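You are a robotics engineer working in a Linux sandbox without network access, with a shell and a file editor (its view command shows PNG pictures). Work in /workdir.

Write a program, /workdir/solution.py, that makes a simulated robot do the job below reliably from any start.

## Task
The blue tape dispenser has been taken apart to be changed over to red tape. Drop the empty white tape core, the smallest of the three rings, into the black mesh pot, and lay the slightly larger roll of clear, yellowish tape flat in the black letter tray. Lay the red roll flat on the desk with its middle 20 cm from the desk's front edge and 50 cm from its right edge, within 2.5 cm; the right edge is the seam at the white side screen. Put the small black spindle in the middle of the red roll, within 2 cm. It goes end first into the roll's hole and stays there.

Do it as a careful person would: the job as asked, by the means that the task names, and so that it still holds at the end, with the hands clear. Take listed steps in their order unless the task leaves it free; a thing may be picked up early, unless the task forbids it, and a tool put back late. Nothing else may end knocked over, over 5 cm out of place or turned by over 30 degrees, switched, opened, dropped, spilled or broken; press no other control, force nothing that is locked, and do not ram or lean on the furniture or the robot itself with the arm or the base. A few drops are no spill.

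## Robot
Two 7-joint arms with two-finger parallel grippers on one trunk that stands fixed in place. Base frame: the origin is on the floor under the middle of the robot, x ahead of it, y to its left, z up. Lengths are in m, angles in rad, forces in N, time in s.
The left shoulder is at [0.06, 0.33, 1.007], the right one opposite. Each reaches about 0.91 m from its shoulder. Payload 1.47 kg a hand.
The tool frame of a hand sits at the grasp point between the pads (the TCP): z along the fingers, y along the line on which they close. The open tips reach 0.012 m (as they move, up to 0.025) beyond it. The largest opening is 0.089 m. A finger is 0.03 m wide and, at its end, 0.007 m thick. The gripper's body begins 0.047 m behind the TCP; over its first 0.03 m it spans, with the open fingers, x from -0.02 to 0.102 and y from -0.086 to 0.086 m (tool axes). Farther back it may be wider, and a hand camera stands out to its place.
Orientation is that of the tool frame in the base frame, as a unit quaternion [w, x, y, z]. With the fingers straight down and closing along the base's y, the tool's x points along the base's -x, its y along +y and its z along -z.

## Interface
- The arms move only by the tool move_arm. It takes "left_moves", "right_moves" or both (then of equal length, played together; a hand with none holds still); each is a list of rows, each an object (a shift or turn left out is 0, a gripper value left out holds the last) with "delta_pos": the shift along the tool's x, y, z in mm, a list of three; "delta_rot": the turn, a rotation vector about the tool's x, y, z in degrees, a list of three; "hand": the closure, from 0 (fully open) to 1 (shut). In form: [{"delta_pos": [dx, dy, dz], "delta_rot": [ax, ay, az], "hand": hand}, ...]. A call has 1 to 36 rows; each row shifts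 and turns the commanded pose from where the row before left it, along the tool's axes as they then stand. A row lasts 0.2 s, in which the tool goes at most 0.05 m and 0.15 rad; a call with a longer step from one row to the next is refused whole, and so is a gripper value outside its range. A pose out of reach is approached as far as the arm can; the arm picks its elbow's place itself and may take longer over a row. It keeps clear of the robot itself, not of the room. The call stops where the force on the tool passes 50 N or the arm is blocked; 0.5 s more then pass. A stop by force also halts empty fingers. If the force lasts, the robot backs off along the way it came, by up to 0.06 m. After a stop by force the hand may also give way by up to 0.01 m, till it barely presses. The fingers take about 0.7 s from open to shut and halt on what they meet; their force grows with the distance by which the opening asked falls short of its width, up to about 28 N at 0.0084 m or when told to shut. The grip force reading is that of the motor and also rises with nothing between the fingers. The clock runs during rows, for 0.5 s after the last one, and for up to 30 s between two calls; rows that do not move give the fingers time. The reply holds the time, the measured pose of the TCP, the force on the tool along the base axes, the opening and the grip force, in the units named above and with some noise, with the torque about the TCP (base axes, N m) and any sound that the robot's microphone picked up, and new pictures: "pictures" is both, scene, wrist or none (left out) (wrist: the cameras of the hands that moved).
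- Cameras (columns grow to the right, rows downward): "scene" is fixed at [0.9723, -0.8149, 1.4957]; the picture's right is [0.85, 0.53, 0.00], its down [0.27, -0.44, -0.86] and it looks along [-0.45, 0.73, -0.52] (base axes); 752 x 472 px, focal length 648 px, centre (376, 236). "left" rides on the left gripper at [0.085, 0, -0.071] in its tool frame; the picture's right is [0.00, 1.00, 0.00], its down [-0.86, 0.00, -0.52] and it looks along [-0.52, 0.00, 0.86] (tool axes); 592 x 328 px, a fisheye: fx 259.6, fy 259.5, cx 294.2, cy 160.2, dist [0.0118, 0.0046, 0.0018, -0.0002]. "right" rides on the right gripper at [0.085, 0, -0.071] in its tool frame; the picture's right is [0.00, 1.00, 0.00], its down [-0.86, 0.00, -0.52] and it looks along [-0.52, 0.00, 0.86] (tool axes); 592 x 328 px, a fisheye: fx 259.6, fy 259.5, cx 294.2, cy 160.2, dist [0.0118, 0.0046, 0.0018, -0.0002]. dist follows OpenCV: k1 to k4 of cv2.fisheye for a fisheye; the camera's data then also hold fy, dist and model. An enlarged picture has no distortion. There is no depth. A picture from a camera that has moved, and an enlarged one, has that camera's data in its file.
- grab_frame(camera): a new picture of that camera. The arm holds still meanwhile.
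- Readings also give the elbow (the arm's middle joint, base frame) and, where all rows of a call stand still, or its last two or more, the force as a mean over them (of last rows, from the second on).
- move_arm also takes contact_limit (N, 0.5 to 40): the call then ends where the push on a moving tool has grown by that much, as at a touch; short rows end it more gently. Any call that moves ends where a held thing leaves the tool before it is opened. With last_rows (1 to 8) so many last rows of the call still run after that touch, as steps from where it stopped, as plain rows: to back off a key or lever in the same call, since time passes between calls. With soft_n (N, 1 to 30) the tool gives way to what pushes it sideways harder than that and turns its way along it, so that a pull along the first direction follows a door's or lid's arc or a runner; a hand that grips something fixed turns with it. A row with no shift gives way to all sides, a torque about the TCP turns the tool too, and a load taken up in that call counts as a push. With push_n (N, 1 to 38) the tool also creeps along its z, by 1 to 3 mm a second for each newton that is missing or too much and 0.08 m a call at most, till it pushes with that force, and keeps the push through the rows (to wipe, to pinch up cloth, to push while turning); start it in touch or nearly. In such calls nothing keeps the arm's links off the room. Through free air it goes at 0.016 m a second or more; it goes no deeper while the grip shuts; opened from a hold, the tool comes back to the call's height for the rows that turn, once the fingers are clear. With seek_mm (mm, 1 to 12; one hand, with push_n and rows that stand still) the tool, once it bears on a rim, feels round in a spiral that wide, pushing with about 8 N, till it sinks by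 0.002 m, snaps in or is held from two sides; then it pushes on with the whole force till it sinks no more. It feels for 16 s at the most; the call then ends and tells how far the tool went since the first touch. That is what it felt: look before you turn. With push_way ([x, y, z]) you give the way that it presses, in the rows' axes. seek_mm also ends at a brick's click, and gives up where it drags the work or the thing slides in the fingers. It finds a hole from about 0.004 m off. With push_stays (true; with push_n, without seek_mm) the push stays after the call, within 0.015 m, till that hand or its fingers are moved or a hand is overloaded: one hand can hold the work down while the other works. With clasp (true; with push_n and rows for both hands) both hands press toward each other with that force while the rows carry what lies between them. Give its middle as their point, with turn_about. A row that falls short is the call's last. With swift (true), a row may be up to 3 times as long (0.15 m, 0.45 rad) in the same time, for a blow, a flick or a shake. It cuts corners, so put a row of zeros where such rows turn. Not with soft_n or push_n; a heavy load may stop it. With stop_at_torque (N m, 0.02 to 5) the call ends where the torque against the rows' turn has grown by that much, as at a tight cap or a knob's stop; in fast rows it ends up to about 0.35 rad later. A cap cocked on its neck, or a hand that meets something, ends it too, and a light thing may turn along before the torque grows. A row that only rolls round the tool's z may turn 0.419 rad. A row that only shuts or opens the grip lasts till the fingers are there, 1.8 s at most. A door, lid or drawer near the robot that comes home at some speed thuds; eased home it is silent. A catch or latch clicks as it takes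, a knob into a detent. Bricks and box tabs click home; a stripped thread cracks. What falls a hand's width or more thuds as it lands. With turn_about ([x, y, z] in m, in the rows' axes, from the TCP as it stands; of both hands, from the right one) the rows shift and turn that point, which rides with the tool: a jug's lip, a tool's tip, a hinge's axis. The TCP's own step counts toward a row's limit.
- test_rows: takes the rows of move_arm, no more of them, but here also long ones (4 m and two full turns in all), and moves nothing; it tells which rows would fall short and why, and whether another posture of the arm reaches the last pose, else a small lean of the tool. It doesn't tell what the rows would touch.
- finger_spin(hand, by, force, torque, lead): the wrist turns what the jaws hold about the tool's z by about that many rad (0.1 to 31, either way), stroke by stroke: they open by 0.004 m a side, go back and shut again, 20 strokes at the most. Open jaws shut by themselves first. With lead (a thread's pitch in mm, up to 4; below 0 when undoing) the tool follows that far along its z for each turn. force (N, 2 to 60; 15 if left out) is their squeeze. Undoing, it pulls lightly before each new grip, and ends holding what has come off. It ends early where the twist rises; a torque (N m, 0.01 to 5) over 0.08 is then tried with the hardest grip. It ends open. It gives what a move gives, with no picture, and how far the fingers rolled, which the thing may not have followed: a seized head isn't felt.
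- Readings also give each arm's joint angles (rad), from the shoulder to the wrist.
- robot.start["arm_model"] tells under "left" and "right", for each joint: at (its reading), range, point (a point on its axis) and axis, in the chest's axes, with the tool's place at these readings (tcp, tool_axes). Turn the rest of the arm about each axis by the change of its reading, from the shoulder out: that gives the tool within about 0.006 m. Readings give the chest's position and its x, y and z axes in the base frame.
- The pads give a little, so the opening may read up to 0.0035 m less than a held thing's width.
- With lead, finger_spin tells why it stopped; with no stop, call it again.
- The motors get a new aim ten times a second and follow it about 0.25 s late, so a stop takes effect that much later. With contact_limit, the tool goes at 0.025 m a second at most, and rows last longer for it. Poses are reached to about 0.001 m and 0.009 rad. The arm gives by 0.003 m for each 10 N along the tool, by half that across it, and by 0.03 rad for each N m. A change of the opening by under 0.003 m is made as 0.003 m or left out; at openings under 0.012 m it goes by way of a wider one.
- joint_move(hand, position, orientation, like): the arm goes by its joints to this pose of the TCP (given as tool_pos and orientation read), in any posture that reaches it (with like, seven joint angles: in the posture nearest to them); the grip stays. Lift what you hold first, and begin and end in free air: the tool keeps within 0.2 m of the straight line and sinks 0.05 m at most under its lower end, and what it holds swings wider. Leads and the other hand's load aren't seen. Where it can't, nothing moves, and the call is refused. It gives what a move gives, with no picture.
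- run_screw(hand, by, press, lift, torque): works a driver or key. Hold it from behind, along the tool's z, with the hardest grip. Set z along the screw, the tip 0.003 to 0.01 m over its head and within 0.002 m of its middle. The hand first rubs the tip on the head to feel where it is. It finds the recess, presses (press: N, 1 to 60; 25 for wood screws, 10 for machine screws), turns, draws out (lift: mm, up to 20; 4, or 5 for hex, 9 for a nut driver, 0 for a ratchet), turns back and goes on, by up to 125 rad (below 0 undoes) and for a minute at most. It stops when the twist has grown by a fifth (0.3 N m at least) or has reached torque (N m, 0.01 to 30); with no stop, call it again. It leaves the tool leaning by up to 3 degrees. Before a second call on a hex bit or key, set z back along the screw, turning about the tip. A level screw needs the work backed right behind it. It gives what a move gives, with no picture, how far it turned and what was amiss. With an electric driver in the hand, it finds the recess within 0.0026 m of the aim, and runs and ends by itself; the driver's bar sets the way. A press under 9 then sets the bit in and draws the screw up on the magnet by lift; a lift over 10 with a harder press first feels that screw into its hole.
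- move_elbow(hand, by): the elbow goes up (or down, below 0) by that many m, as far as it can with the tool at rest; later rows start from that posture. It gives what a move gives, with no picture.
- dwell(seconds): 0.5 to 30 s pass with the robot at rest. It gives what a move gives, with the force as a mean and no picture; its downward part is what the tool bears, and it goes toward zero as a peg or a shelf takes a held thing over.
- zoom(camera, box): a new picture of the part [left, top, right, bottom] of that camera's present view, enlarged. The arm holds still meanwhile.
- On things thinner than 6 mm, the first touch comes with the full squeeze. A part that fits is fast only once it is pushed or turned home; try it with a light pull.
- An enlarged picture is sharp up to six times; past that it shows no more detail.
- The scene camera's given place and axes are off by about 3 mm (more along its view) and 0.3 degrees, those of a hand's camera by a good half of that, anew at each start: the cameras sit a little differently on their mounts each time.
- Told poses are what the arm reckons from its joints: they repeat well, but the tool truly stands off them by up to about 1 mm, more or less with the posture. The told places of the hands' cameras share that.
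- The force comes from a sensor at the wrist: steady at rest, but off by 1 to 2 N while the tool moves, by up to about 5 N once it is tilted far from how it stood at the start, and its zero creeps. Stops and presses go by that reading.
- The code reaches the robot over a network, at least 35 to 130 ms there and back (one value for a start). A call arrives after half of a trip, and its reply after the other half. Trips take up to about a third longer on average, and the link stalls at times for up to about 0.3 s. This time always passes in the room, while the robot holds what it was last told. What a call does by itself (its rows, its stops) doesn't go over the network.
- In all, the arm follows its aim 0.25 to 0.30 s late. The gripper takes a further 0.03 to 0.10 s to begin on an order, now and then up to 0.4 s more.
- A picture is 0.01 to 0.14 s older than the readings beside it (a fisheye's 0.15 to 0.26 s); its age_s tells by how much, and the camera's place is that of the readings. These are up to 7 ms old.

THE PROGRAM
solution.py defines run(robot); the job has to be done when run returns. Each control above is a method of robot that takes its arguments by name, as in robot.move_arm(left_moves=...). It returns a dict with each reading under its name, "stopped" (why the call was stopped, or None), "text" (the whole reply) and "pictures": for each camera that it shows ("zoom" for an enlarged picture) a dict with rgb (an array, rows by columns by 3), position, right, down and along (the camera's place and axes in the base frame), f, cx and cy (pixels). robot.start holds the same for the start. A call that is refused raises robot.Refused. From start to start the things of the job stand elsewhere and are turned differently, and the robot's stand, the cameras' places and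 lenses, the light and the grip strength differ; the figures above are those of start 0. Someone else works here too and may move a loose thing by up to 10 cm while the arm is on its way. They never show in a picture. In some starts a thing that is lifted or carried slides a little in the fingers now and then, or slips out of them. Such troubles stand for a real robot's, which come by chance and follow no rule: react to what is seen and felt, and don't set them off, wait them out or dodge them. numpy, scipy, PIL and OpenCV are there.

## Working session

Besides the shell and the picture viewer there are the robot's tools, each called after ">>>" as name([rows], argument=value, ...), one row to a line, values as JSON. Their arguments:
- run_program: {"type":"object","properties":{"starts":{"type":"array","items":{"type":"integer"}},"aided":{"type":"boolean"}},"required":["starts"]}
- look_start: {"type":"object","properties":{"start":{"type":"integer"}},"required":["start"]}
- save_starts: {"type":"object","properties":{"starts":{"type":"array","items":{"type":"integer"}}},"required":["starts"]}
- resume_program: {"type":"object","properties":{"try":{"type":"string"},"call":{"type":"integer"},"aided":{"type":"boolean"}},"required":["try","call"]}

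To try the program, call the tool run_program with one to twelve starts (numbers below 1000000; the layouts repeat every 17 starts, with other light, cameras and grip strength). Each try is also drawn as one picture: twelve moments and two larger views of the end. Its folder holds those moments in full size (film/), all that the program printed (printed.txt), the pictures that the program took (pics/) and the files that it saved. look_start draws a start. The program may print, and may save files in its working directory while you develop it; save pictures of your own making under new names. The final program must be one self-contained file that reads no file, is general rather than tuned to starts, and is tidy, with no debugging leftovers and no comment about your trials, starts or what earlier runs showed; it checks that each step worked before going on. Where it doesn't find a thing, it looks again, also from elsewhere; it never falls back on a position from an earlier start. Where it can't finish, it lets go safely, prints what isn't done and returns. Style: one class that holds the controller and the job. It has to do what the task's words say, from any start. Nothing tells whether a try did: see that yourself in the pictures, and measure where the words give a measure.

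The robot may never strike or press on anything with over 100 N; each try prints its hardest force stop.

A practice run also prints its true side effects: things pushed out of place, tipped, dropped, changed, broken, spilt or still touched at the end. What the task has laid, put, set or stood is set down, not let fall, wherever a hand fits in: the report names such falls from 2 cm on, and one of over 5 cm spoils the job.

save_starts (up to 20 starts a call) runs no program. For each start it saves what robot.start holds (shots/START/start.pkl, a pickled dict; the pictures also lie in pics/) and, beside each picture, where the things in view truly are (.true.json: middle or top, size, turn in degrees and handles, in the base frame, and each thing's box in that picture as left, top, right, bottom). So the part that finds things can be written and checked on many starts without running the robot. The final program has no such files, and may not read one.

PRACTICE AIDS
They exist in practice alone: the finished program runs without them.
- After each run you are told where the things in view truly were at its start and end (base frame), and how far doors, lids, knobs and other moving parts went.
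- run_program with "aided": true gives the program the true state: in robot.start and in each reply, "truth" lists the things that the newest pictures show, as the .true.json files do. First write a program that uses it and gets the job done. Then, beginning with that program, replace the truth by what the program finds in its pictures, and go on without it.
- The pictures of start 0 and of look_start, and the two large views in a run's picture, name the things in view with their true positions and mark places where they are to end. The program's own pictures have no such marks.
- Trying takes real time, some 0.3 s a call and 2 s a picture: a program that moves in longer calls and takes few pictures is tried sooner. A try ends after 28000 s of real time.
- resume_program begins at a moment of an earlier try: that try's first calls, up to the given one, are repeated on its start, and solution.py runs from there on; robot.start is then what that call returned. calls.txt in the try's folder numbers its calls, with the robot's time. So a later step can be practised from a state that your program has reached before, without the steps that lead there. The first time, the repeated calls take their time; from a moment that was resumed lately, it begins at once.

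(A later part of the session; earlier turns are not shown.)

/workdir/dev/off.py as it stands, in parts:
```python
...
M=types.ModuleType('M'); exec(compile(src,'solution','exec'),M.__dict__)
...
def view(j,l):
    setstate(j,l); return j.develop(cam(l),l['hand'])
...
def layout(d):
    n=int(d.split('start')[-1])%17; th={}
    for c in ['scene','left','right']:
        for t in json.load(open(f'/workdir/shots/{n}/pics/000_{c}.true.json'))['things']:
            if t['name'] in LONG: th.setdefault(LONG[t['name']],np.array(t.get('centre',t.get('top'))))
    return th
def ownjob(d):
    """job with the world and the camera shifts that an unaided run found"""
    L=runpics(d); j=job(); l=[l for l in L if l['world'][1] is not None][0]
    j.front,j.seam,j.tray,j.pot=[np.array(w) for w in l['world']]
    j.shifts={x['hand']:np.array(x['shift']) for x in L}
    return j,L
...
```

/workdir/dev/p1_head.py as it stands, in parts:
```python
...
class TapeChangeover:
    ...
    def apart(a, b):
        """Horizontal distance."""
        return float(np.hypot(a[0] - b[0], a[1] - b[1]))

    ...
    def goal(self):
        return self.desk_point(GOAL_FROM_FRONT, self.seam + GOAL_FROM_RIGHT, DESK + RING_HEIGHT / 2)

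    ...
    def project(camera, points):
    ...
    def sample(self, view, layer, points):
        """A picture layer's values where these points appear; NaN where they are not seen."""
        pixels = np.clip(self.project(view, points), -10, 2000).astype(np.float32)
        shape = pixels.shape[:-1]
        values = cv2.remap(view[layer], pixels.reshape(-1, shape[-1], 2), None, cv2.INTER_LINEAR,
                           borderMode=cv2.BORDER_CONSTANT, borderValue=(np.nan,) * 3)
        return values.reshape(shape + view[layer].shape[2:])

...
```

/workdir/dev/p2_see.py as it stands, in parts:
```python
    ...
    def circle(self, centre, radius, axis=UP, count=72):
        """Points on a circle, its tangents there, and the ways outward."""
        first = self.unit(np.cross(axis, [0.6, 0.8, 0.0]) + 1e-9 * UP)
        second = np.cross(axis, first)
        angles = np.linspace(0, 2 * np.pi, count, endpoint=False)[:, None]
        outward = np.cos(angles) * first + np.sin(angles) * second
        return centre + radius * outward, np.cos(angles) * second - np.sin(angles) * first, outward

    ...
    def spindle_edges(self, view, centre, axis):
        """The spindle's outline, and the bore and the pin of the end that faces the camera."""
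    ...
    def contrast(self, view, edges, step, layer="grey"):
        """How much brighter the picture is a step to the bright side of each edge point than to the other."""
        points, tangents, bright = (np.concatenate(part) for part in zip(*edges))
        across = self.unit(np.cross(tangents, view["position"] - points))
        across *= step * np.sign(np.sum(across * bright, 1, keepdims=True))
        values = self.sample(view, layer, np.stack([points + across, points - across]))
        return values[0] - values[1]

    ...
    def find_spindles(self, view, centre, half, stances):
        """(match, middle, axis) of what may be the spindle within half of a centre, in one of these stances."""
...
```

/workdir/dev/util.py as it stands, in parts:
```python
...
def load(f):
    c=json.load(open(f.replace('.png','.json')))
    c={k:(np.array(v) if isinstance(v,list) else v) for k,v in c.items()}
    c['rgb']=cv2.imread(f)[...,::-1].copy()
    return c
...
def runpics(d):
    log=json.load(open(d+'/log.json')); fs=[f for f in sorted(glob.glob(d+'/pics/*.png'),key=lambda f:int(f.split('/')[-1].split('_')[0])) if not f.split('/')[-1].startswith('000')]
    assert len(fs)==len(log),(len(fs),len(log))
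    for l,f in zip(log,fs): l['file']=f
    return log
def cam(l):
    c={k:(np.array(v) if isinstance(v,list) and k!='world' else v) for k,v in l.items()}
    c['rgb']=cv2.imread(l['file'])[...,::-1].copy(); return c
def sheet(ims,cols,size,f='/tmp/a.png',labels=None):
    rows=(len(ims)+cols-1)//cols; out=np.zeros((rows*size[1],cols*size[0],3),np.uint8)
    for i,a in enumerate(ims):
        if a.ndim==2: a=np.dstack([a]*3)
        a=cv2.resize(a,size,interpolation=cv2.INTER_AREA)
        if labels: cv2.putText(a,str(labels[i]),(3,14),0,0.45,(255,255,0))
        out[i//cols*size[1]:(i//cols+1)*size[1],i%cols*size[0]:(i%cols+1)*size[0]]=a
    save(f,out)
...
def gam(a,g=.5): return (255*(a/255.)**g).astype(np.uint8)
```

```bash
cd /workdir; cut -c1-330 runs/014_start3010/trace.txt | sed -n 111,200p | grep -v "find_rings\|in_roll\|-> ()" | cut -c1-60,130-330; cat > /tmp/s1.py <<'E'
import sys; sys.path.insert(0,'/workdir/dev')
from off import *
d='/workdir/runs/014_start3010'
L=runpics(d)
idx=[53,55,56,73,94,97]
sheet([gam(cam(L[i])['rgb']) for i in idx],3,(592,328),labels=[f"p{i+1} {L[i]['tag']}" for i in idx])
E
python3 /tmp/s1.py
```

```text
418 #234 p98 survey ((0.0800 0.0600)) -> None
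418     {clear:[0.5372, -0.3401, 0.76] red:[0.5986, -0.0091,} [0.0147, 0.9999, 0.0] {left:[0.0, 0.0006, 0.0014] right:[-0.001, 0.0014, -0.001]}
418 take RAISED there is no way to move the spindle
418 do_step RAISED there is no way to move the spindle
418 #234 p98 put_back () -> None
447 #260 p114 find_tray ([0.65, 0.05, 0.75] 0.5500) -> ([0.5
447 #260 p114 find_pot ([0.65, 0.05, 0.75] 0.6000) -> ([0.47
460 #263 p115 find_spindles ([0.5736, 0.0821, 0.7618] 0.0300> ((0.3826 [0.575, 0.0835, 0.7618] [0.7931, 0.6091, 0.0]) (0.3826 [0.575, 0.0835, 0.7618] [-0.7931, -0.6091, 0.0]) (0.2290 [0.5747, 0.0827, 0.7646] [-0.0274, 0.4341, 0.9004]) (0.2273 [0.575, 0.0827, 0.
474 #272 p119 find_spindles ([0.4742, -0.6639, 0.7618] 0.030-> ((0.1225 [0.4825, -0.6682, 0.7618] [-0.5105, 0.8599, 0.0]) (0.1225 [0.4825, -0.6682, 0.7618] [0.5105, -0.8599, 0.0]) (0.1156 [0.4791, -0.6731, 0.7646] [-0.35, 0.2582, 0.9004]) (0.0889 [0.4813, -0.67
474 #272 p119 survey ((-0.0400 -0.1200)) -> None
474     {clear:[0.5371, -0.3391, 0.76] red:[0.5981, -0.0069,, 0.0005, 0.0017] right:[-0.0007, 0.0007, -0.0015]}
474 do_step RAISED the spindle is not to be seen
474 #272 p119 put_back () -> None
498 #298 p135 find_tray ([0.65, 0.05, 0.75] 0.5500) -> ([0.5
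498 #298 p135 find_pot ([0.65, 0.05, 0.75] 0.6000) -> ([0.47
513 #301 p136 find_spindles ([0.574, 0.0829, 0.7618] 0.0300  ((0.3837 [0.575, 0.0844, 0.7618] [0.789, 0.6144, 0.0]) (0.3837 [0.575, 0.0844, 0.7618] [-0.789, -0.6144, 0.0]) (0.2322 [0.575, 0.0835, 0.7646] [0.033, 0.4337, 0.9004]) (0.2275 [0.575, 0.0837, 0.7646] 
526 #309 p139 find_spindles ([0.9029, 0.3637, 0.7618] 0.0300> ((0.1480 [0.8737, 0.4016, 0.7618] [0.8611, 0.5084, 0.0]) (0.1480 [0.8737, 0.4016, 0.7618] [-0.8611, -0.5084, 0.0]) (0.1200 [0.8738, 0.3965, 0.7646] [0.2847, -0.3288, 0.9004]) (0.1147 [0.9625, 0.3211,
534 #312 p140 survey ((0.0000 0.0000)) -> None
534     {red:[0.5991, -0.0082, 0.756] clear:[0.5372, -0.34010005, -0.0002, 0.002] right:[-0.001, 0.0009, -0.0012]}
534 do_step RAISED the spindle is not to be seen
534 #312 p140 put_back () -> None
559 #338 p156 find_tray ([0.65, 0.05, 0.75] 0.5500) -> ([0.5
559 #338 p156 find_pot ([0.65, 0.05, 0.75] 0.6000) -> ([0.47
570 #341 p157 look_into_pot () -> None
577 #343 p158 find_spindles ([0.5737, 0.0821, 0.7618] 0.0300> ((0.3798 [0.5737, 0.084, 0.7618] [0.7918, 0.6108, 0.0]) (0.3798 [0.5737, 0.084, 0.7618] [-0.7918, -0.6108, 0.0]) (0.2373 [0.5735, 0.083, 0.7646] [-0.0364, 0.4334, 0.9004]) (0.2372 [0.5735, 0.083, 0.7
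591 #349 p160 find_spindles ([0.9782, 0.3589, 0.7618] 0.0300> ((0.1766 [1.0002, 0.3515, 0.7618] [-0.8407, 0.5415, 0.0]) (0.1766 [1.0002, 0.3515, 0.7618] [0.8407, -0.5415, 0.0]) (0.1404 [1.0054, 0.3447, 0.7646] [-0.4345, 0.0201, 0.9004]) (0.1251 [0.9939, 0.3531,
599 #354 p162 survey ((0.0400 -0.0700)) -> None
599     {clear:[0.5369, -0.3404, 0.76] red:[0.5983, -0.0085,001, 0.0007, 0.0012] right:[-0.0008, 0.0011, -0.0013]}
599 do_step RAISED the spindle is not to be seen
599 #354 p162 put_back () -> None
626 #380 p178 find_tray ([0.65, 0.05, 0.75] 0.5500) -> ([0.5
626 #380 p178 find_pot ([0.65, 0.05, 0.75] 0.6000) -> ([0.47
637 #383 p179 look_into_pot () -> None
642 #385 p180 find_spindles ([0.5817, 0.0799, 0.7618] 0.0300> ((0.3632 [0.5754, 0.0838, 0.7618] [0.8076, 0.5898, 0.0]) (0.3632 [0.5754, 0.0838, 0.7618] [-0.8076, -0.5898, 0.0]) (0.2287 [0.5752, 0.0827, 0.7646] [-0.0289, 0.434, 0.9004]) (0.2279 [0.575, 0.0827, 0
657 #391 p182 find_spindles ([0.8768, 0.4571, 0.7618] 0.0300> ((0.1163 [0.8731, 0.4166, 0.7646] [-0.17, 0.4004, 0.9004]) (0.1157 [0.873, 0.4166, 0.7646] [-0.1679, 0.4013, 0.9004]) (0.1114 [0.8718, 0.4171, 0.7618] [-0.8937, 0.4486, 0.0]) (0.1114 [0.8718, 0.4171,
660 #393 p183 find_spindles ([0.8656, 0.4218, 0.7618] 0.0300> ((0.2546 [0.8756, 0.388, 0.7618] [0.9267, 0.3759, 0.0]) (0.2546 [0.8756, 0.388, 0.7618] [-0.9267, -0.3759, 0.0]) (0.1647 [0.8713, 0.4119, 0.7618] [0.9854, -0.17, 0.0]) (0.1647 [0.8713, 0.4119, 0.7618
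663 #395 p184 find_spindles ([0.9059, 0.5702, 0.7618] 0.0300> ((0.2440 [0.9381, 0.6309, 0.7618] [0.0591, 0.9983, 0.0]) (0.2440 [0.9381, 0.6309, 0.7618] [-0.0591, -0.9983, 0.0]) (0.1293 [0.9374, 0.6302, 0.7646] [-0.1686, 0.401, 0.9004]) (0.1249 [0.9373, 0.6305, 
663 #395 p184 survey ((-0.0500 0.1000)) -> None
663     {red:[0.6062, -0.0087, 0.756] clear:[0.5473, -0.33850003, 0.0002, 0.0019] right:[-0.0018, 0.0009, 0.0115]}
663 do_step RAISED the spindle is not to be seen
663 #395 p184 put_back () -> None
688 #420 p200 find_tray ([0.65, 0.05, 0.75] 0.5500) -> ([0.5
688 #420 p200 find_pot ([0.65, 0.05, 0.75] 0.6000) -> ([1.02
688 survey RAISED the pot is not to be seen
715 #446 p216 find_tray ([0.65, 0.05, 0.75] 0.5500) -> ([0.5
715 #446 p216 find_pot ([0.65, 0.05, 0.75] 0.6000) -> ([0.47
731 #449 p217 find_spindles ([0.5733, 0.0827, 0.7618] 0.0300> ((0.3819 [0.5747, 0.0838, 0.7618] [0.7924, 0.61, 0.0]) (0.3819 [0.5747, 0.0838, 0.7618] [-0.7924, -0.61, 0.0]) (0.2285 [0.5745, 0.0828, 0.7646] [-0.0022, 0.435, 0.9004]) (0.2026 [0.5751, 0.0841, 0.76
743 #454 p219 find_spindles ([0.5916, -0.7121, 0.7618] 0.030-> ((0.1573 [0.5946, -0.7158, 0.7646] [0.3729, 0.2239, 0.9004]) (0.1529 [0.594, -0.7172, 0.7646] [0.2758, -0.3363, 0.9004]) (0.1321 [0.595, -0.7176, 0.7618] [-0.6234, 0.7819, 0.0]) (0.1321 [0.595, -0.7
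750 #458 p221 survey ((-0.0400 -0.1200)) -> None
750     {clear:[0.5366, -0.3393, 0.76] red:[0.5983, -0.0087,003, 0.0003, 0.0018] right:[-0.001, 0.0011, -0.0009]}
750 do_step RAISED the spindle is not to be seen
750 #458 p221 put_back () -> None
774 #484 p237 find_tray ([0.65, 0.05, 0.75] 0.5500) -> ([0.5
774 #484 p237 find_pot ([0.65, 0.05, 0.75] 0.6000) -> ([0.47
791 #487 p238 find_spindles ([0.5731, 0.0827, 0.7618] 0.0300> ((0.3888 [0.5752, 0.0842, 0.7618] [0.7899, 0.6132, 0.0]) (0.3888 [0.5752, 0.0842, 0.7618] [-0.7899, -0.6132, 0.0]) (0.2284 [0.5751, 0.0833, 0.7646] [-0.0417, 0.433, 0.9004]) (0.1936 [0.5746, 0.0852, 
804 #495 p241 find_spindles ([0.9008, 0.3683, 0.7618] 0.0300> ((0.1856 [0.9552, 0.3346, 0.7618] [0.2676, 0.9635, 0.0]) (0.1856 [0.9552, 0.3346, 0.7618] [-0.2676, -0.9635, 0.0]) (0.1599 [0.8746, 0.4004, 0.7618] [0.8552, 0.5183, 0.0]) (0.1599 [0.8746, 0.4004, 0.7
812 #498 p242 survey ((0.0000 0.0000)) -> None
812     {red:[0.5972, -0.0052, 0.756] clear:[0.5369, -0.33970002, 0.0001, 0.002] right:[-0.0009, 0.0006, -0.0014]}
812 do_step RAISED the spindle is not to be seen
812 #498 p242 put_back () -> None
```

View /tmp/a.png

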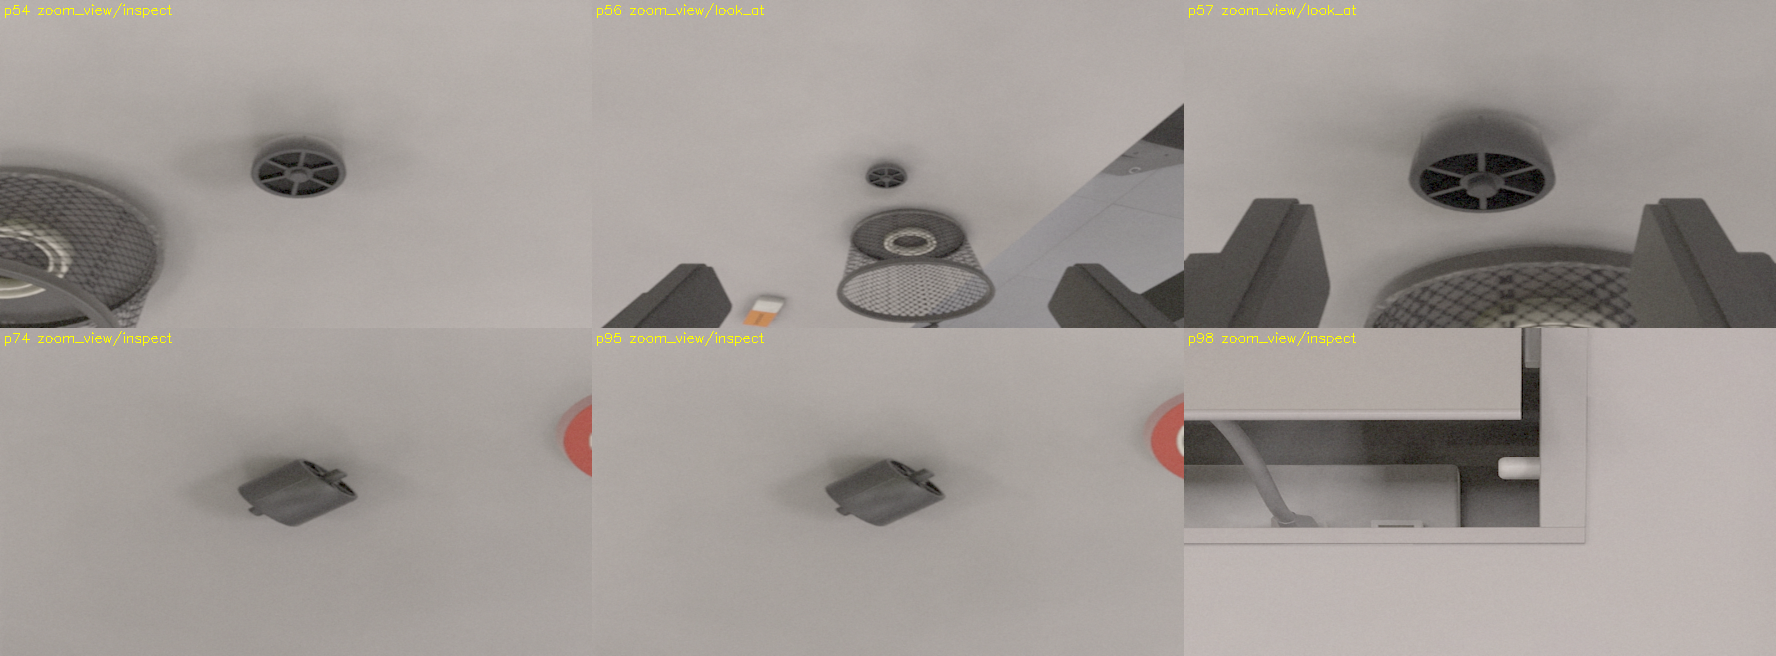

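```bash
cd /workdir; cat /tmp/m13.py | head -40; cat /tmp/m6.py | head -40; ls runs; for d in runs/014_*; do echo $d; grep -c . $d/trace.txt; grep "RAISED\|FAULT" $d/trace.txt | cut -c1-120 | head -8; done
```

```text
import sys; sys.path.insert(0,'/workdir/dev')
from off import *
for d in ('runs/013_start3000','runs/013_start3001','runs/013_start3002','runs/013_start3003'):
    j,L=ownjob(d)
    for i,l in enumerate(L):
        t=l['truth'].get('spindle')
        if l['tag'] in('zoom_view/look_at','zoom_view/inspect') and l['places'].get('spindle',t['centre']) and j.apart(l['tool'],t['centre'])<(.12 if 'insp' in l['tag'] else .03) and j.apart(t['centre'],j.goal())>.03:
            v=view(j,l); r=[j.find_spindles(v,np.array(t['centre']),.02,(st,)) for st in (M.ON_PIN,M.ON_END,M.LEANING,M.LYING)]
            print(d[-4:],i,l['tag'],t['centre'][2],['%.2f'%x[0][0] if x else None for x in r])
import sys; sys.path.insert(0,'/workdir/dev')
from off import *
from multiprocessing import Pool
cv2.setNumThreads(1)
def one(d):
    j,L=ownjob(d); T=layout(d); out=[]
    spots=[(n,T[n]) for n in('core','clear','red')]
    pots=[l['world'][3] for l in L if l['world'][3]]
    spots+=[('core',np.array([*pots[-1],.76])),('clear',np.array([*T['tray'][:2],.76])),('red',j.goal())]
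    idx=[i for i,l in enumerate(L) if l['tag']=='zoom_view/survey']
    for k in range(0,len(idx),8):
        got={}; odd=[]
        for i in idx[k:k+8]:
            v=view(j,L[i])
            for s,n,p in j.find_rings(v,v['position'],.22):
                true=[m for m,q in spots if j.apart(p,q)<.02]
                if not true or (n and n not in true): odd.append((i,round(s,2),n,true,np.round(p[:2],3).tolist()))
                elif n: got[n]=max(got.get(n,0),round(s,2))
        W=[view(j,L[i-1]) for i in idx[k:k+8]]
        t,s=j.find_tray(W,j.desk_point(.25,.05),.55)
        out.append('%s %s tray %s %.2f %s'%(d[-4:],{a:float(b) for a,b in sorted(got.items())},np.round((t[:2]-T['tray'][:2])*1000),s,odd))
    return '\n'.join(out)
if __name__=='__main__':
    with Pool(2) as p:
        for r in p.imap(one,OWN): print(r)
002_start9
003_start0
004_start0
005_start0
006_start0
007_start0
008_start0
009_start1
009_start2
009_start3
009_start4
009_start5
009_start6
009_start7
009_start9
010_start1028
010_start1030
010_start1031
010_start1032
010_start1033
010_start1034
010_start1035
010_start1036
011_start2000
011_start2001
011_start2002
011_start2003
012_start2004
012_start2005
012_start2006
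012_start2007
012_start2008
012_start2009
012_start2010
012_start2011
012_start2012
012_start2013
012_start2014
012_start2015
013_start3000
013_start3001
013_start3002
013_start3003
013_start3004
013_start3005
013_start3006
013_start3007
014_start3008
014_start3009
014_start3010
014_start3011
014_start3012
014_start3013
014_start3014
014_start3015
runs/014_start3008
137
223 FAULT tip [0.4599, 0.0882, 0.7805, -0.3659, 0.971, -0.0002]
232 carry RAISED the spindle is not in the hand
232 do_step RAISED the spindle is not in the hand
runs/014_start3009
125
198 FAULT tip [0.524, 0.0396, 0.7796, -0.3974, 0.9722, -0.0017]
204 carry RAISED the spindle is not in the hand
204 do_step RAISED the spindle is not in the hand
runs/014_start3010
214
184 do_step RAISED the spindle is not to be seen
272 FAULT tip [0.5204, 0.1874, 0.8189, -1.1904, 0.5936, 0.0073]
283 carry RAISED the spindle is not in the hand
283 do_step RAISED the spindle is not in the hand
358 do_step RAISED the spindle is not to be seen
418 take RAISED there is no way to move the spindle
418 do_step RAISED there is no way to move the spindle
474 do_step RAISED the spindle is not to be seen
runs/014_start3011
113
114 FAULT drop clear [0.5724, -0.1711, 0.8377, 0.3578, 0.2792, -0.0015]
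123 carry RAISED the clear is not in the hand
123 do_step RAISED the clear is not in the hand
175 do_step RAISED the clear is not to be seen
runs/014_start3012
233
113 FAULT drop clear [0.5335, -0.1603, 0.8191, 0.907, 0.5572, 0.0058]
118 carry RAISED the clear is not in the hand
118 do_step RAISED the clear is not in the hand
213 take RAISED there is no way to move the clear
213 do_step RAISED there is no way to move the clear
296 take RAISED there is no way to move the clear
296 do_step RAISED there is no way to move the clear
387 take RAISED there is no way to move the clear
runs/014_start3013
118
160 FAULT drop red [0.5562, 0.0097, 0.8943, -0.6564, 0.5955, -0.0053]
170 carry RAISED the red is not in the hand
170 do_step RAISED the red is not in the hand
runs/014_start3014
96
34 FAULT belief
158 take RAISED there is no way to move the spindle
158 do_step RAISED there is no way to move the spindle
runs/014_start3015
114
213 FAULT letgo
220 do_step RAISED fault
```

```bash
cd /workdir; for s in 3008 3009; do echo == $s; grep -A60 "FAULT" runs/014_start$s/trace.txt | grep -v "find_tray\|find_pot\|note_pot\|find_rings\|look_into\|gap " | sed 's/((0.0000 0.0150) (0.0000 0.0105) (0.4500 0.0146) (1.5708 0.0118))//' | cut -c1-230 | head -26; done
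```

```text
== 3008
223 FAULT tip [0.4599, 0.0882, 0.7805, -0.3659, 0.971, -0.0002]
232 carry RAISED the spindle is not in the hand
232 do_step RAISED the spindle is not in the hand
236 #125 p41 put_back () -> None
284 #155 p58 find_spindles ([0.4634, 0.0817, 0.7618] 0.0300 ) -> ((0.6909 [0.4636, 0.0814, 0.7618] [-0.9397, 0.342, 0.0]) (0.6909 [0.4636, 0.0814, 0.7618] [0.9397, -0.342, 0.0]) (0.2809 [0.465, 0.0814, 0.7646] [-0.3691, 0.2301, 0.
284 #155 p58 survey ((0.0400 -0.0700)) -> None
284     {red:[0.5995, 0.0393, 0.756] core:[0.5662, 0.2958, 0.76] clear:[0.5595, -0.3046, 0.76] spindle:[0.4636, 0.0814, 0.7618]} [-0.9397, 0.342, 0.0] {left:[0.0006, -0.0012, -0.0031] right:[-0.0032, -0.0017, 0.0023]}
294 #159 p60 find_spindles ([0.4636, 0.0814, 0.7618] 0.1300 ) -> ((0.7213 [0.4636, 0.0813, 0.7618] [-0.9406, 0.3394, 0.0]) (0.7213 [0.4636, 0.0813, 0.7618] [0.9406, -0.3394, 0.0]) (0.3786 [0.4633, 0.0815, 0.7646] [0.4034, -0.1626,
294 #159 p60 look_at (left spindle 0.1300) -> 0.0002
304 #163 p61 find_spindles ([0.4636, 0.0813, 0.7618] 0.0200 ) -> ((0.6602 [0.4633, 0.0814, 0.7618] [-0.9396, 0.3423, 0.0]) (0.6602 [0.4633, 0.0814, 0.7618] [0.9396, -0.3423, 0.0]) (0.2257 [0.4641, 0.0813, 0.7646] [-0.4264, 0.0859,
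304 #163 p61 look_at (left spindle 0.0200) -> 0.0004
311 #166 p61 take (spindle True) -> (left [-0.0045, 0.0, 0.0236] [0.507, 0.1055, 0.7877, -0.4655, -0.1396, 0.0])
315 #167 p61 carry (left spindle [-0.0045, 0.0, 0.0236] [0.507, 0.1055, 0.8227, -0.4655, -0.1396, 0.0] ()) -> None
320   stopped 169 stopped in row 10 (left hand): the force on the tool changed by as much as was asked; the commanded pose now lies on the row's line, as far along as t
320 #169 p61 touch_down (left [0.507, 0.1055, 0.7877, -0.4655, -0.1396, 0.0]) -> 0.0015
326 #173 p62 find_spindles ([0.5, 0.109, 0.765] 0.0400 ) -> ((0.7172 [0.5033, 0.1081, 0.7605] [0.0, 0.0, 1.0]) (0.6245 [0.5057, 0.107, 0.765] [0.0, 0.0, 1.0]) (0.4793 [0.5023, 0.1081, 0.7646] [0.4091, -0.1477, 0.9004]) (0.4790 [0.
326 #173 p62 look_at (left spindle 0.0400) -> 0.0034
339 #179 p64 find_spindles ([0.5033, 0.1081, 0.765] 0.1300 ) -> ((0.7537 [0.5034, 0.1083, 0.7605] [0.0, 0.0, 1.0]) (0.7537 [0.5034, 0.1083, 0.7605] [0.0, 0.0, 1.0]) (0.7376 [0.5047, 0.1073, 0.765] [0.0, 0.0, 1.0]) (0.7375 [0.5047,
339 #179 p64 look_at (left spindle 0.1300) -> 0.0002
350 #182 p65 find_spindles ([0.5034, 0.1083, 0.765] 0.0200 ) -> ((0.7392 [0.503, 0.1082, 0.7605] [0.0, 0.0, 1.0]) (0.4989 [0.5056, 0.1064, 0.765] [0.0, 0.0, 1.0]) (0.4749 [0.5032, 0.1081, 0.7646] [0.3553, -0.251, 0.9004]) (0.4749 
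350 #182 p65 look_at (left spindle 0.0200) -> 0.0005
358 #185 p65 take (spindle False) -> (left [0.0, 0.0, 0.0234] [0.5995, 0.0393, 0.7884, -0.4942, 0.0, 0.0])
360 #186 p65 carry (left spindle [0.0, 0.0, 0.0234] [0.5643, 0.0583, 0.8184, -0.4942, 0.0, 0.0] (red)) -> None
360 #187 p66 find_held_spindle ([0.0, 0.0, 0.0234]) -> (0.9245 [0.5644, 0.0582, 0.7927] [-0.0149, 0.0036, 0.9999])
360 #187 p66 seat_pose (left [0.0, 0.0, 0.0234]) -> ([0.6008, 0.0385, 0.7891, -0.4992, -0.0201, -0.0074] [0.0005, 0.0, 0.0241])
371   stopped 191 stopped in row 8 (left hand): the force on the tool changed by as much as was asked; the commanded pose now lies on the row's line, as far along as th
== 3009
198 FAULT tip [0.524, 0.0396, 0.7796, -0.3974, 0.9722, -0.0017]
204 carry RAISED the spindle is not in the hand
204 do_step RAISED the spindle is not in the hand
209 #112 p34 put_back () -> None
248 #142 p51 find_spindles ([0.5295, 0.0411, 0.7618] 0.0300 ) -> ((0.4609 [0.5296, 0.042, 0.7618] [0.4323, 0.9017, 0.0]) (0.4609 [0.5296, 0.042, 0.7618] [-0.4323, -0.9017, 0.0]) (0.2664 [0.5309, 0.0416, 0.7646] [-0.3525, 0.2548, 0
248 #142 p51 survey ((0.0400 -0.0700)) -> None
248     {red:[0.5986, 0.041, 0.756] clear:[0.5983, -0.2577, 0.76] core:[0.5599, 0.2791, 0.76] spindle:[0.5296, 0.042, 0.7618]} [0.4323, 0.9017, 0.0] {left:[-0.0013, 0.0005, -0.0014] right:[-0.0, 0.0022, 0.0034]}
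254 #146 p53 find_spindles ([0.5296, 0.042, 0.7618] 0.1300 ) -> ((0.6176 [0.5312, 0.041, 0.7618] [-0.9206, 0.3906, 0.0]) (0.6176 [0.5312, 0.041, 0.7618] [0.9206, -0.3906, 0.0]) (0.3539 [0.396, 0.0841, 0.7618] [-0.1142, 0.9935, 0.0
254 #146 p53 look_at (left spindle 0.1300) -> 0.0018
264 #151 p55 find_spindles ([0.5312, 0.041, 0.7618] 0.1300 ) -> ((0.6962 [0.5293, 0.0414, 0.7618] [-0.9163, 0.4005, 0.0]) (0.6962 [0.5293, 0.0414, 0.7618] [0.9163, -0.4005, 0.0]) (0.3758 [0.5292, 0.0415, 0.7646] [0.3649, -0.2368, 
264 #151 p55 look_at (left spindle 0.1300) -> 0.0019
272 #154 p56 find_spindles ([0.5293, 0.0414, 0.7618] 0.0200 ) -> ((0.5874 [0.5294, 0.0412, 0.7618] [-0.9175, 0.3977, 0.0]) (0.5874 [0.5294, 0.0412, 0.7618] [0.9175, -0.3977, 0.0]) (0.2329 [0.53, 0.0408, 0.7646] [-0.3572, 0.2481, 0
272 #154 p56 look_at (left spindle 0.0200) -> 0.0002
278 #156 p56 take (spindle True) -> (left [-0.0045, 0.0, 0.0236] [0.5068, 0.0762, 0.7877, -0.5167, -0.1396, 0.0])
282 #157 p56 carry (left spindle [-0.0045, 0.0, 0.0236] [0.5068, 0.0762, 0.8227, -0.5167, -0.1396, 0.0] ()) -> None
287   stopped 159 stopped in row 11 (left hand): the force on the tool changed by as much as was asked; the commanded pose now lies on the row's line, as far along as t
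287 #159 p56 touch_down (left [0.5068, 0.0762, 0.7877, -0.5167, -0.1396, 0.0]) -> 0.0005
293 #163 p57 find_spindles ([0.5, 0.08, 0.765] 0.0400 ) -> ((0.7022 [0.5028, 0.0793, 0.7605] [0.0, 0.0, 1.0]) (0.6276 [0.5051, 0.078, 0.765] [0.0, 0.0, 1.0]) (0.3497 [0.5062, 0.0769, 0.7646] [-0.3359, 0.2764, 0.9004]) (0.3263 [0.5
293 #163 p57 look_at (left spindle 0.0400) -> 0.0029
305 #169 p59 find_spindles ([0.5028, 0.0793, 0.765] 0.1300 ) -> ((0.7635 [0.5026, 0.0796, 0.7605] [0.0, 0.0, 1.0]) (0.7469 [0.5041, 0.0794, 0.765] [0.0, 0.0, 1.0]) (0.5746 [0.5061, 0.0786, 0.7646] [-0.4137, 0.1344, 0.9004]) (0.557
305 #169 p59 look_at (left spindle 0.1300) -> 0.0004
316 #172 p60 find_spindles ([0.5026, 0.0796, 0.765] 0.0200 ) -> ((0.7269 [0.5028, 0.0789, 0.7605] [0.0, 0.0, 1.0]) (0.4795 [0.5031, 0.0788, 0.7646] [0.4309, -0.0591, 0.9004]) (0.4753 [0.5031, 0.0788, 0.7646] [0.4299, -0.0663, 0.90
316 #172 p60 look_at (left spindle 0.0200) -> 0.0008
322 #174 p60 take (spindle False) -> (left [0.0, 0.0, 0.0234] [0.5986, 0.041, 0.7884, -0.4924, 0.0, 0.0])
324 #175 p60 carry (left spindle [0.0, 0.0, 0.0234] [0.5634, 0.06, 0.8184, -0.4924, 0.0, 0.0] (red)) -> None
324 #176 p61 find_held_spindle ([0.0, 0.0, 0.0234]) -> (0.9196 [0.5621, 0.0602, 0.7933] [-0.0133, -0.0439, 0.9989])
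```

```bash
cd /workdir; grep -B14 -m1 "take RAISED" runs/014_start3014/trace.txt | sed 's/((0.0000 0.0150) (0.0000 0.0105) (0.4500 0.0146) (1.5708 0.0118))//' | cut -c1-200 | tail -4; grep -m1 -A1 "survey (" runs/014_start3014/trace.txt | cut -c1-250; grep -m3 "find_spindles" runs/014_start3014/trace.txt | sed 's/((0.0000 0.0150) (0.0000 0.0105) (0.4500 0.0146) (1.5708 0.0118))//' | cut -c1-200
cat > /tmp/s2.py <<'E'
import sys; sys.path.insert(0,'/workdir/dev')
from off import *
from multiprocessing import Pool
cv2.setNumThreads(1)
ALL=sorted(glob.glob('/workdir/runs/01[1-4]_*'))
def feats(j,v,mid,axis):
    e=j.spindle_edges(v,mid,axis)[:4]
    c=j.contrast(v,e,0.002); c=c[np.isfinite(c)]
    if len(c)<10: return [0,0,0,0]
    ar=j.sample(v,'grey',np.stack([j.circle(mid,r)[0] for r in(0.024,0.03)]))
    return [np.tanh(c/.3).mean(),np.percentile(c,20),np.mean(ar[np.isfinite(ar)]>-.35) if np.isfinite(ar).any() else 0,np.median(c)]
def one(d):
    j,L=ownjob(d); T=layout(d); out=[]
    taken=False
    for i,l in enumerate(L):
        if 'seat_pose' in l['tag']: taken=True
        if not l['tag'].startswith('zoom') or 'seat_pose' in l['tag']: continue
        t=np.array(l['truth']['spindle']['centre']) if 'spindle' in l['truth'] else (None if taken else T['spindle'])
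        if t is None: continue
        if l['world'][2] and l['world'][3]: j.tray,j.pot=np.array(l['world'][2]),np.array(l['world'][3])
        v=view(j,l); kind=l['tag'].split('/')[1]
        if kind=='survey': c,h=v['position'],.22
        else:
            c=v['position']+v['along']*0  # centre of picture
            ray=v['along']+v['right']*(v['rgb'].shape[1]/2-v['cx'])/v['f']+v['down']*(v['rgb'].shape[0]/2-v['cy'])/v['f']
            c=v['position']+ray*(.765-v['position'][2])/ray[2]; h=.13
        r=j.find_spindles(v,c,h,(M.ON_PIN,M.LYING) if kind=='survey' else (M.ON_PIN,M.ON_END,M.LEANING,M.LYING))
        seen=[]
        for s,m,a in r:
            if all(j.apart(m,o)>.02 for o in seen):
                seen.append(m); out.append((d[-4:],i,kind,j.apart(m,t)<.015,j.apart(t,j.goal())<.02,s,*feats(j,v,m,a),*m[:2],a[2]))
        px=j.project(v,t); vis=0<px[0]<v['rgb'].shape[1] and 0<px[1]<v['rgb'].shape[0] and np.isfinite(j.sample(v,'grey',t[None]))[0] and np.abs(t-c)[:2].max()<h
        if vis and not any(j.apart(m,t)<.015 for m in seen): out.append((d[-4:],i,kind,'MISS',j.apart(t,j.goal())<.02,0,0,0,0,0,*t[:2],0))
    return out
if __name__=='__main__':
    with Pool(2) as p: R=[x for r in p.imap(one,ALL) for x in r]
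    pickle.dump(R,open('/tmp/sp.pkl','wb')); print(len(R))
E
time timeout 570 python3 /tmp/s2.py
```

```text
158 #88 p31 find_rings ([0.6, 0.039, 0.756] 0.0400) -> ((0.9994 red [0.5999, 0.0377, 0.756]))
158 #88 p31 look_at (right red 0.0400) -> 0.0013
158 #88 p31 do_step (red) -> None
158 take RAISED there is no way to move the spindle
34 #28 p17 survey ((0.0000 0.0000)) -> None
34     {red:[0.4742, -0.0146, 0.756] core:[0.5112, 0.1495, 0.756] clear:[0.8004, -0.071, 0.756] spindle:[0.6142, -0.0646, 0.765]} [0.0, 0.0, 1.0] {left:[0.0002, -0.002, -0.002] right:[-0.0018, -0.0008, -0.0012]}
34 #28 p17 find_spindles ([0.6156, -0.0631, 0.765] 0.0300 ) -> ((0.6351 [0.6142, -0.0646, 0.7605] [0.0, 0.0, 1.0]) (0.6337 [0.6159, -0.0646, 0.765] [0.0, 0.0, 1.0]) (0.4058 [0.618, -0.0646, 0.7646] [-
202 #118 p48 find_spindles ([0.6162, -0.0626, 0.765] 0.0300 ) -> ((0.6443 [0.6155, -0.0638, 0.765] [0.0, 0.0, 1.0]) (0.6432 [0.6138, -0.0638, 0.7605] [0.0, 0.0, 1.0]) (0.4134 [0.6173, -0.0628, 0.7646]
210 #122 p50 find_spindles ([0.6155, -0.0638, 0.765] 0.1300 ) -> ((0.6984 [0.6134, -0.0658, 0.7605] [0.0, 0.0, 1.0]) (0.6912 [0.6149, -0.0647, 0.765] [0.0, 0.0, 1.0]) (0.5675 [0.6164, -0.064, 0.7646] 
1268
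real	7m27.579s
user	14m39.950s
sys	0m1.041s
```

```bash
cd /workdir; cat > /tmp/s3.py <<'E'
import pickle,numpy as np
R=pickle.load(open('/tmp/sp.pkl','rb'))
np.set_printoptions(precision=2,suppress=True,linewidth=170)
for kind in('survey','inspect','look_at'):
    TP=[r for r in R if r[2]==kind and r[3] is not 'MISS' and r[3]==True and not r[4]]
    FP=[r for r in R if r[2]==kind and r[3]==False]
    MS=[r for r in R if r[2]==kind and r[3]=='MISS' and not r[4]]
    print(kind,len(TP),len(FP),len(MS))
    for n,k in(('fine',5),('coarse',6),('p20',7),('around',8),('med',9)):
        print('  ',n,'TP',np.percentile([r[k] for r in TP],[0,2,5,20,50]),'FP',np.percentile([r[k] for r in FP],[50,80,95,98,100]))
    print('  worst TP'); [print('    ',r[:2],np.array(r[5:])) for r in sorted(TP,key=lambda r:r[6])[:5]]
    print('  best FP'); [print('    ',r[:2],np.array(r[5:])) for r in sorted(FP,key=lambda r:-r[6])[:7]]
    print('  miss',[(r[0],r[1]) for r in MS])
E
python3 /tmp/s3.py 2>&1 | grep -v Warn
```

```text
  TP=[r for r in R if r[2]==kind and r[3] is not 'MISS' and r[3]==True and not r[4]]
survey 129 604 4
   fine TP [0.22 0.25 0.28 0.42 0.58] FP [0.24 0.35 0.44 0.48 0.57]
   coarse TP [0.48 0.83 0.86 0.92 0.97] FP [0.5  0.61 0.74 0.79 0.99]
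   p20 TP [0.05 0.27 0.3  0.41 0.55] FP [0.01 0.06 0.14 0.21 0.9 ]
   around TP [0.58 0.67 0.92 1.   1.  ] FP [0.48 0.62 0.76 0.83 1.  ]
   med TP [0.13 0.46 0.48 0.67 0.86] FP [0.22 0.53 0.95 1.05 1.51]
  worst TP
     ('3012', 94) [0.25 0.48 0.05 1.   0.13 0.51 0.12 1.  ]
     ('3012', 199) [0.25 0.52 0.06 1.   0.16 0.51 0.12 1.  ]
     ('3005', 49) [ 0.4   0.83  0.33  0.67  0.51  0.68 -0.02  0.  ]
     ('3010', 72) [0.33 0.84 0.35 1.   0.66 0.57 0.08 0.  ]
     ('2010', 15) [0.41 0.84 0.3  1.   0.56 0.47 0.09 0.  ]
  best FP
     ('3002', 47) [ 0.43  0.99  0.9   0.81  1.36  1.   -0.19  0.  ]
     ('3015', 47) [ 0.57  0.97  0.81  0.69  1.14  0.42 -0.45  0.  ]
     ('3004', 11) [ 0.33  0.96  0.57  0.96  0.69  0.95 -0.2   0.  ]
     ('3002', 13) [0.42 0.88 0.31 0.62 0.67 0.67 0.01 0.  ]
     ('3014', 64) [ 0.47  0.86  0.34  0.64  0.75  0.72 -0.2   0.  ]
     ('2005', 15) [ 0.37  0.85  0.44  0.42  0.62  0.4  -0.19  0.  ]
     ('2015', 11) [ 0.46  0.83  0.32  0.39  0.86  0.65 -0.51  0.  ]
  miss [('3012', 165), ('3014', 38), ('3014', 44), ('3014', 46)]
inspect 64 35 0
   fine TP [0.36 0.37 0.38 0.61 0.64] FP [0.19 0.27 0.37 0.52 0.54]
   coarse TP [0.89 0.89 0.89 0.97 0.98] FP [0.52 0.57 0.67 0.8  0.81]
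   p20 TP [0.35 0.4  0.42 0.52 0.55] FP [0.   0.04 0.13 0.27 0.34]
   around TP [0.76 0.85 0.88 1.   1.  ] FP [0.56 0.65 0.73 0.84 0.85]
   med TP [0.82 0.84 0.85 0.95 1.  ] FP [0.29 0.44 0.85 0.95 0.95]
  worst TP
     ('3010', 94) [0.37 0.89 0.4  1.   0.85 0.58 0.08 0.  ]
     ('3010', 259) [0.37 0.89 0.42 1.   0.85 0.58 0.08 0.  ]
     ('3010', 179) [0.36 0.89 0.35 1.   0.82 0.58 0.08 0.  ]
     ('3010', 216) [0.38 0.89 0.41 1.   0.84 0.57 0.08 0.  ]
     ('3010', 73) [0.39 0.9  0.46 1.   0.84 0.57 0.08 0.  ]
  best FP
     ('3010', 261) [ 0.54  0.81  0.34  0.59  0.95  1.   -0.3   0.  ]
     ('3010', 97) [ 0.51  0.8   0.23  0.6   0.94  1.   -0.3   0.  ]
     ('2010', 16) [0.27 0.62 0.06 0.61 0.42 0.39 0.08 0.  ]
     ('3013', 49) [0.31 0.6  0.02 0.54 0.71 0.39 0.05 0.  ]
     ('3013', 16) [0.27 0.59 0.02 0.55 0.81 0.39 0.05 0.  ]
     ('3010', 97) [ 0.19  0.58  0.09  0.45  0.26  1.02 -0.23  0.9 ]
     ('3010', 97) [ 0.27  0.57  0.02  0.35  0.33  1.02 -0.28  0.  ]
  miss []
look_at 122 246 1
   fine TP [0.28 0.4  0.48 0.65 0.69] FP [0.27 0.35 0.44 0.5  0.7 ]
   coarse TP [0.83 0.88 0.92 0.98 0.98] FP [0.49 0.63 0.77 0.83 1.  ]
   p20 TP [0.33 0.41 0.49 0.57 0.61] FP [0.   0.09 0.2  0.25 0.83]
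   around TP [0.67 0.77 0.87 0.97 1.  ] FP [0.74 1.   1.   1.   1.  ]
   med TP [0.7  0.73 0.79 0.98 1.08] FP [0.25 0.39 0.85 1.04 1.39]
  worst TP
     ('3009', 52) [0.62 0.83 0.49 1.   0.73 0.53 0.04 0.  ]
     ('3009', 54) [0.7  0.85 0.79 1.   0.96 0.53 0.04 0.  ]
     ('3008', 59) [0.72 0.86 0.71 1.   0.98 0.46 0.08 0.  ]
     ('3005', 55) [ 0.56  0.92  0.33  0.76  0.83  0.68 -0.02  1.  ]
     ('3001', 35) [0.5  0.92 0.36 1.   0.72 0.6  0.04 1.  ]
  best FP
     ('2015', 45) [0.5  1.   0.83 0.47 0.92 0.76 0.03 0.  ]
     ('3010', 55) [0.63 0.91 0.69 0.57 0.88 0.39 0.08 0.  ]
     ('2007', 29) [0.61 0.86 0.73 0.56 0.83 0.4  0.08 0.  ]
     ('2007', 19) [ 0.32  0.84  0.26  1.    0.42  0.64 -0.01  0.9 ]
     ('2013', 17) [ 0.44  0.83  0.63  0.57  1.2   0.45 -0.2   0.9 ]
     ('3014', 18) [0.32 0.83 0.25 1.   0.5  0.51 0.15 0.9 ]
     ('3000', 18) [0.33 0.8  0.24 0.99 0.49 0.55 0.03 0.9 ]
  miss [('3014', 28)]
```

```bash
cd /workdir; cat > /tmp/s4.py <<'E'
import sys; sys.path.insert(0,'/workdir/dev')
from off import *
R=pickle.load(open('/tmp/sp.pkl','rb'))
FP=sorted([r for r in R if r[3]==False and r[10]<.93],key=lambda r:-r[6])[:18]+sorted([r for r in R if r[3]==True and not r[4]],key=lambda r:r[6])[:6]+[r for r in R if r[3]=='MISS' and not r[4]]
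ims=[];lab=[]
for r in FP:
    d=glob.glob('/workdir/runs/*_start'+r[0])[0]; j,L=ownjob(d); v=view(j,L[r[1]])
    p=np.array([r[10],r[11],.765]); u=j.project(v,p); h=v['f']*.045/np.linalg.norm(p-v['position'])
    im=cv2.getRectSubPix(gam(v['rgb']),(int(2*h),int(2*h)),(float(u[0]),float(u[1]))); ims.append(im); lab.append('%s %d %s %.2f %.2f'%(r[0],r[1],str(r[3])[0],r[6],r[8]))
sheet(ims,8,(200,200),labels=lab)
print([np.round(layout('start%d'%n)['spindle'][:2],2).tolist() for n in range(17)])
print([np.round(layout('start%d'%n)['desk'][:2],2).tolist() for n in range(17)])
E
python3 /tmp/s4.py
```

```text
[[0.51, 0.03], [0.52, 0.18], [0.62, 0.1], [0.5, 0.12], [0.47, 0.1], [0.62, -0.06], [0.69, 0.13], [0.74, -0.02], [0.65, 0.25], [0.6, 0.04], [0.68, 0.15], [0.74, 0.2], [0.61, 0.07], [0.68, -0.02], [0.66, 0.11], [0.43, 0.13], [0.48, 0.08]]
[[0.69, 0.08], [0.69, 0.03], [0.64, 0.08], [0.69, 0.13], [0.69, 0.08], [0.69, 0.08], [0.69, 0.08], [0.69, 0.03], [0.69, 0.08], [0.64, 0.03], [0.69, 0.13], [0.69, 0.13], [0.64, 0.13], [0.69, 0.03], [0.64, 0.08], [0.69, 0.08], [0.69, 0.08]]
```

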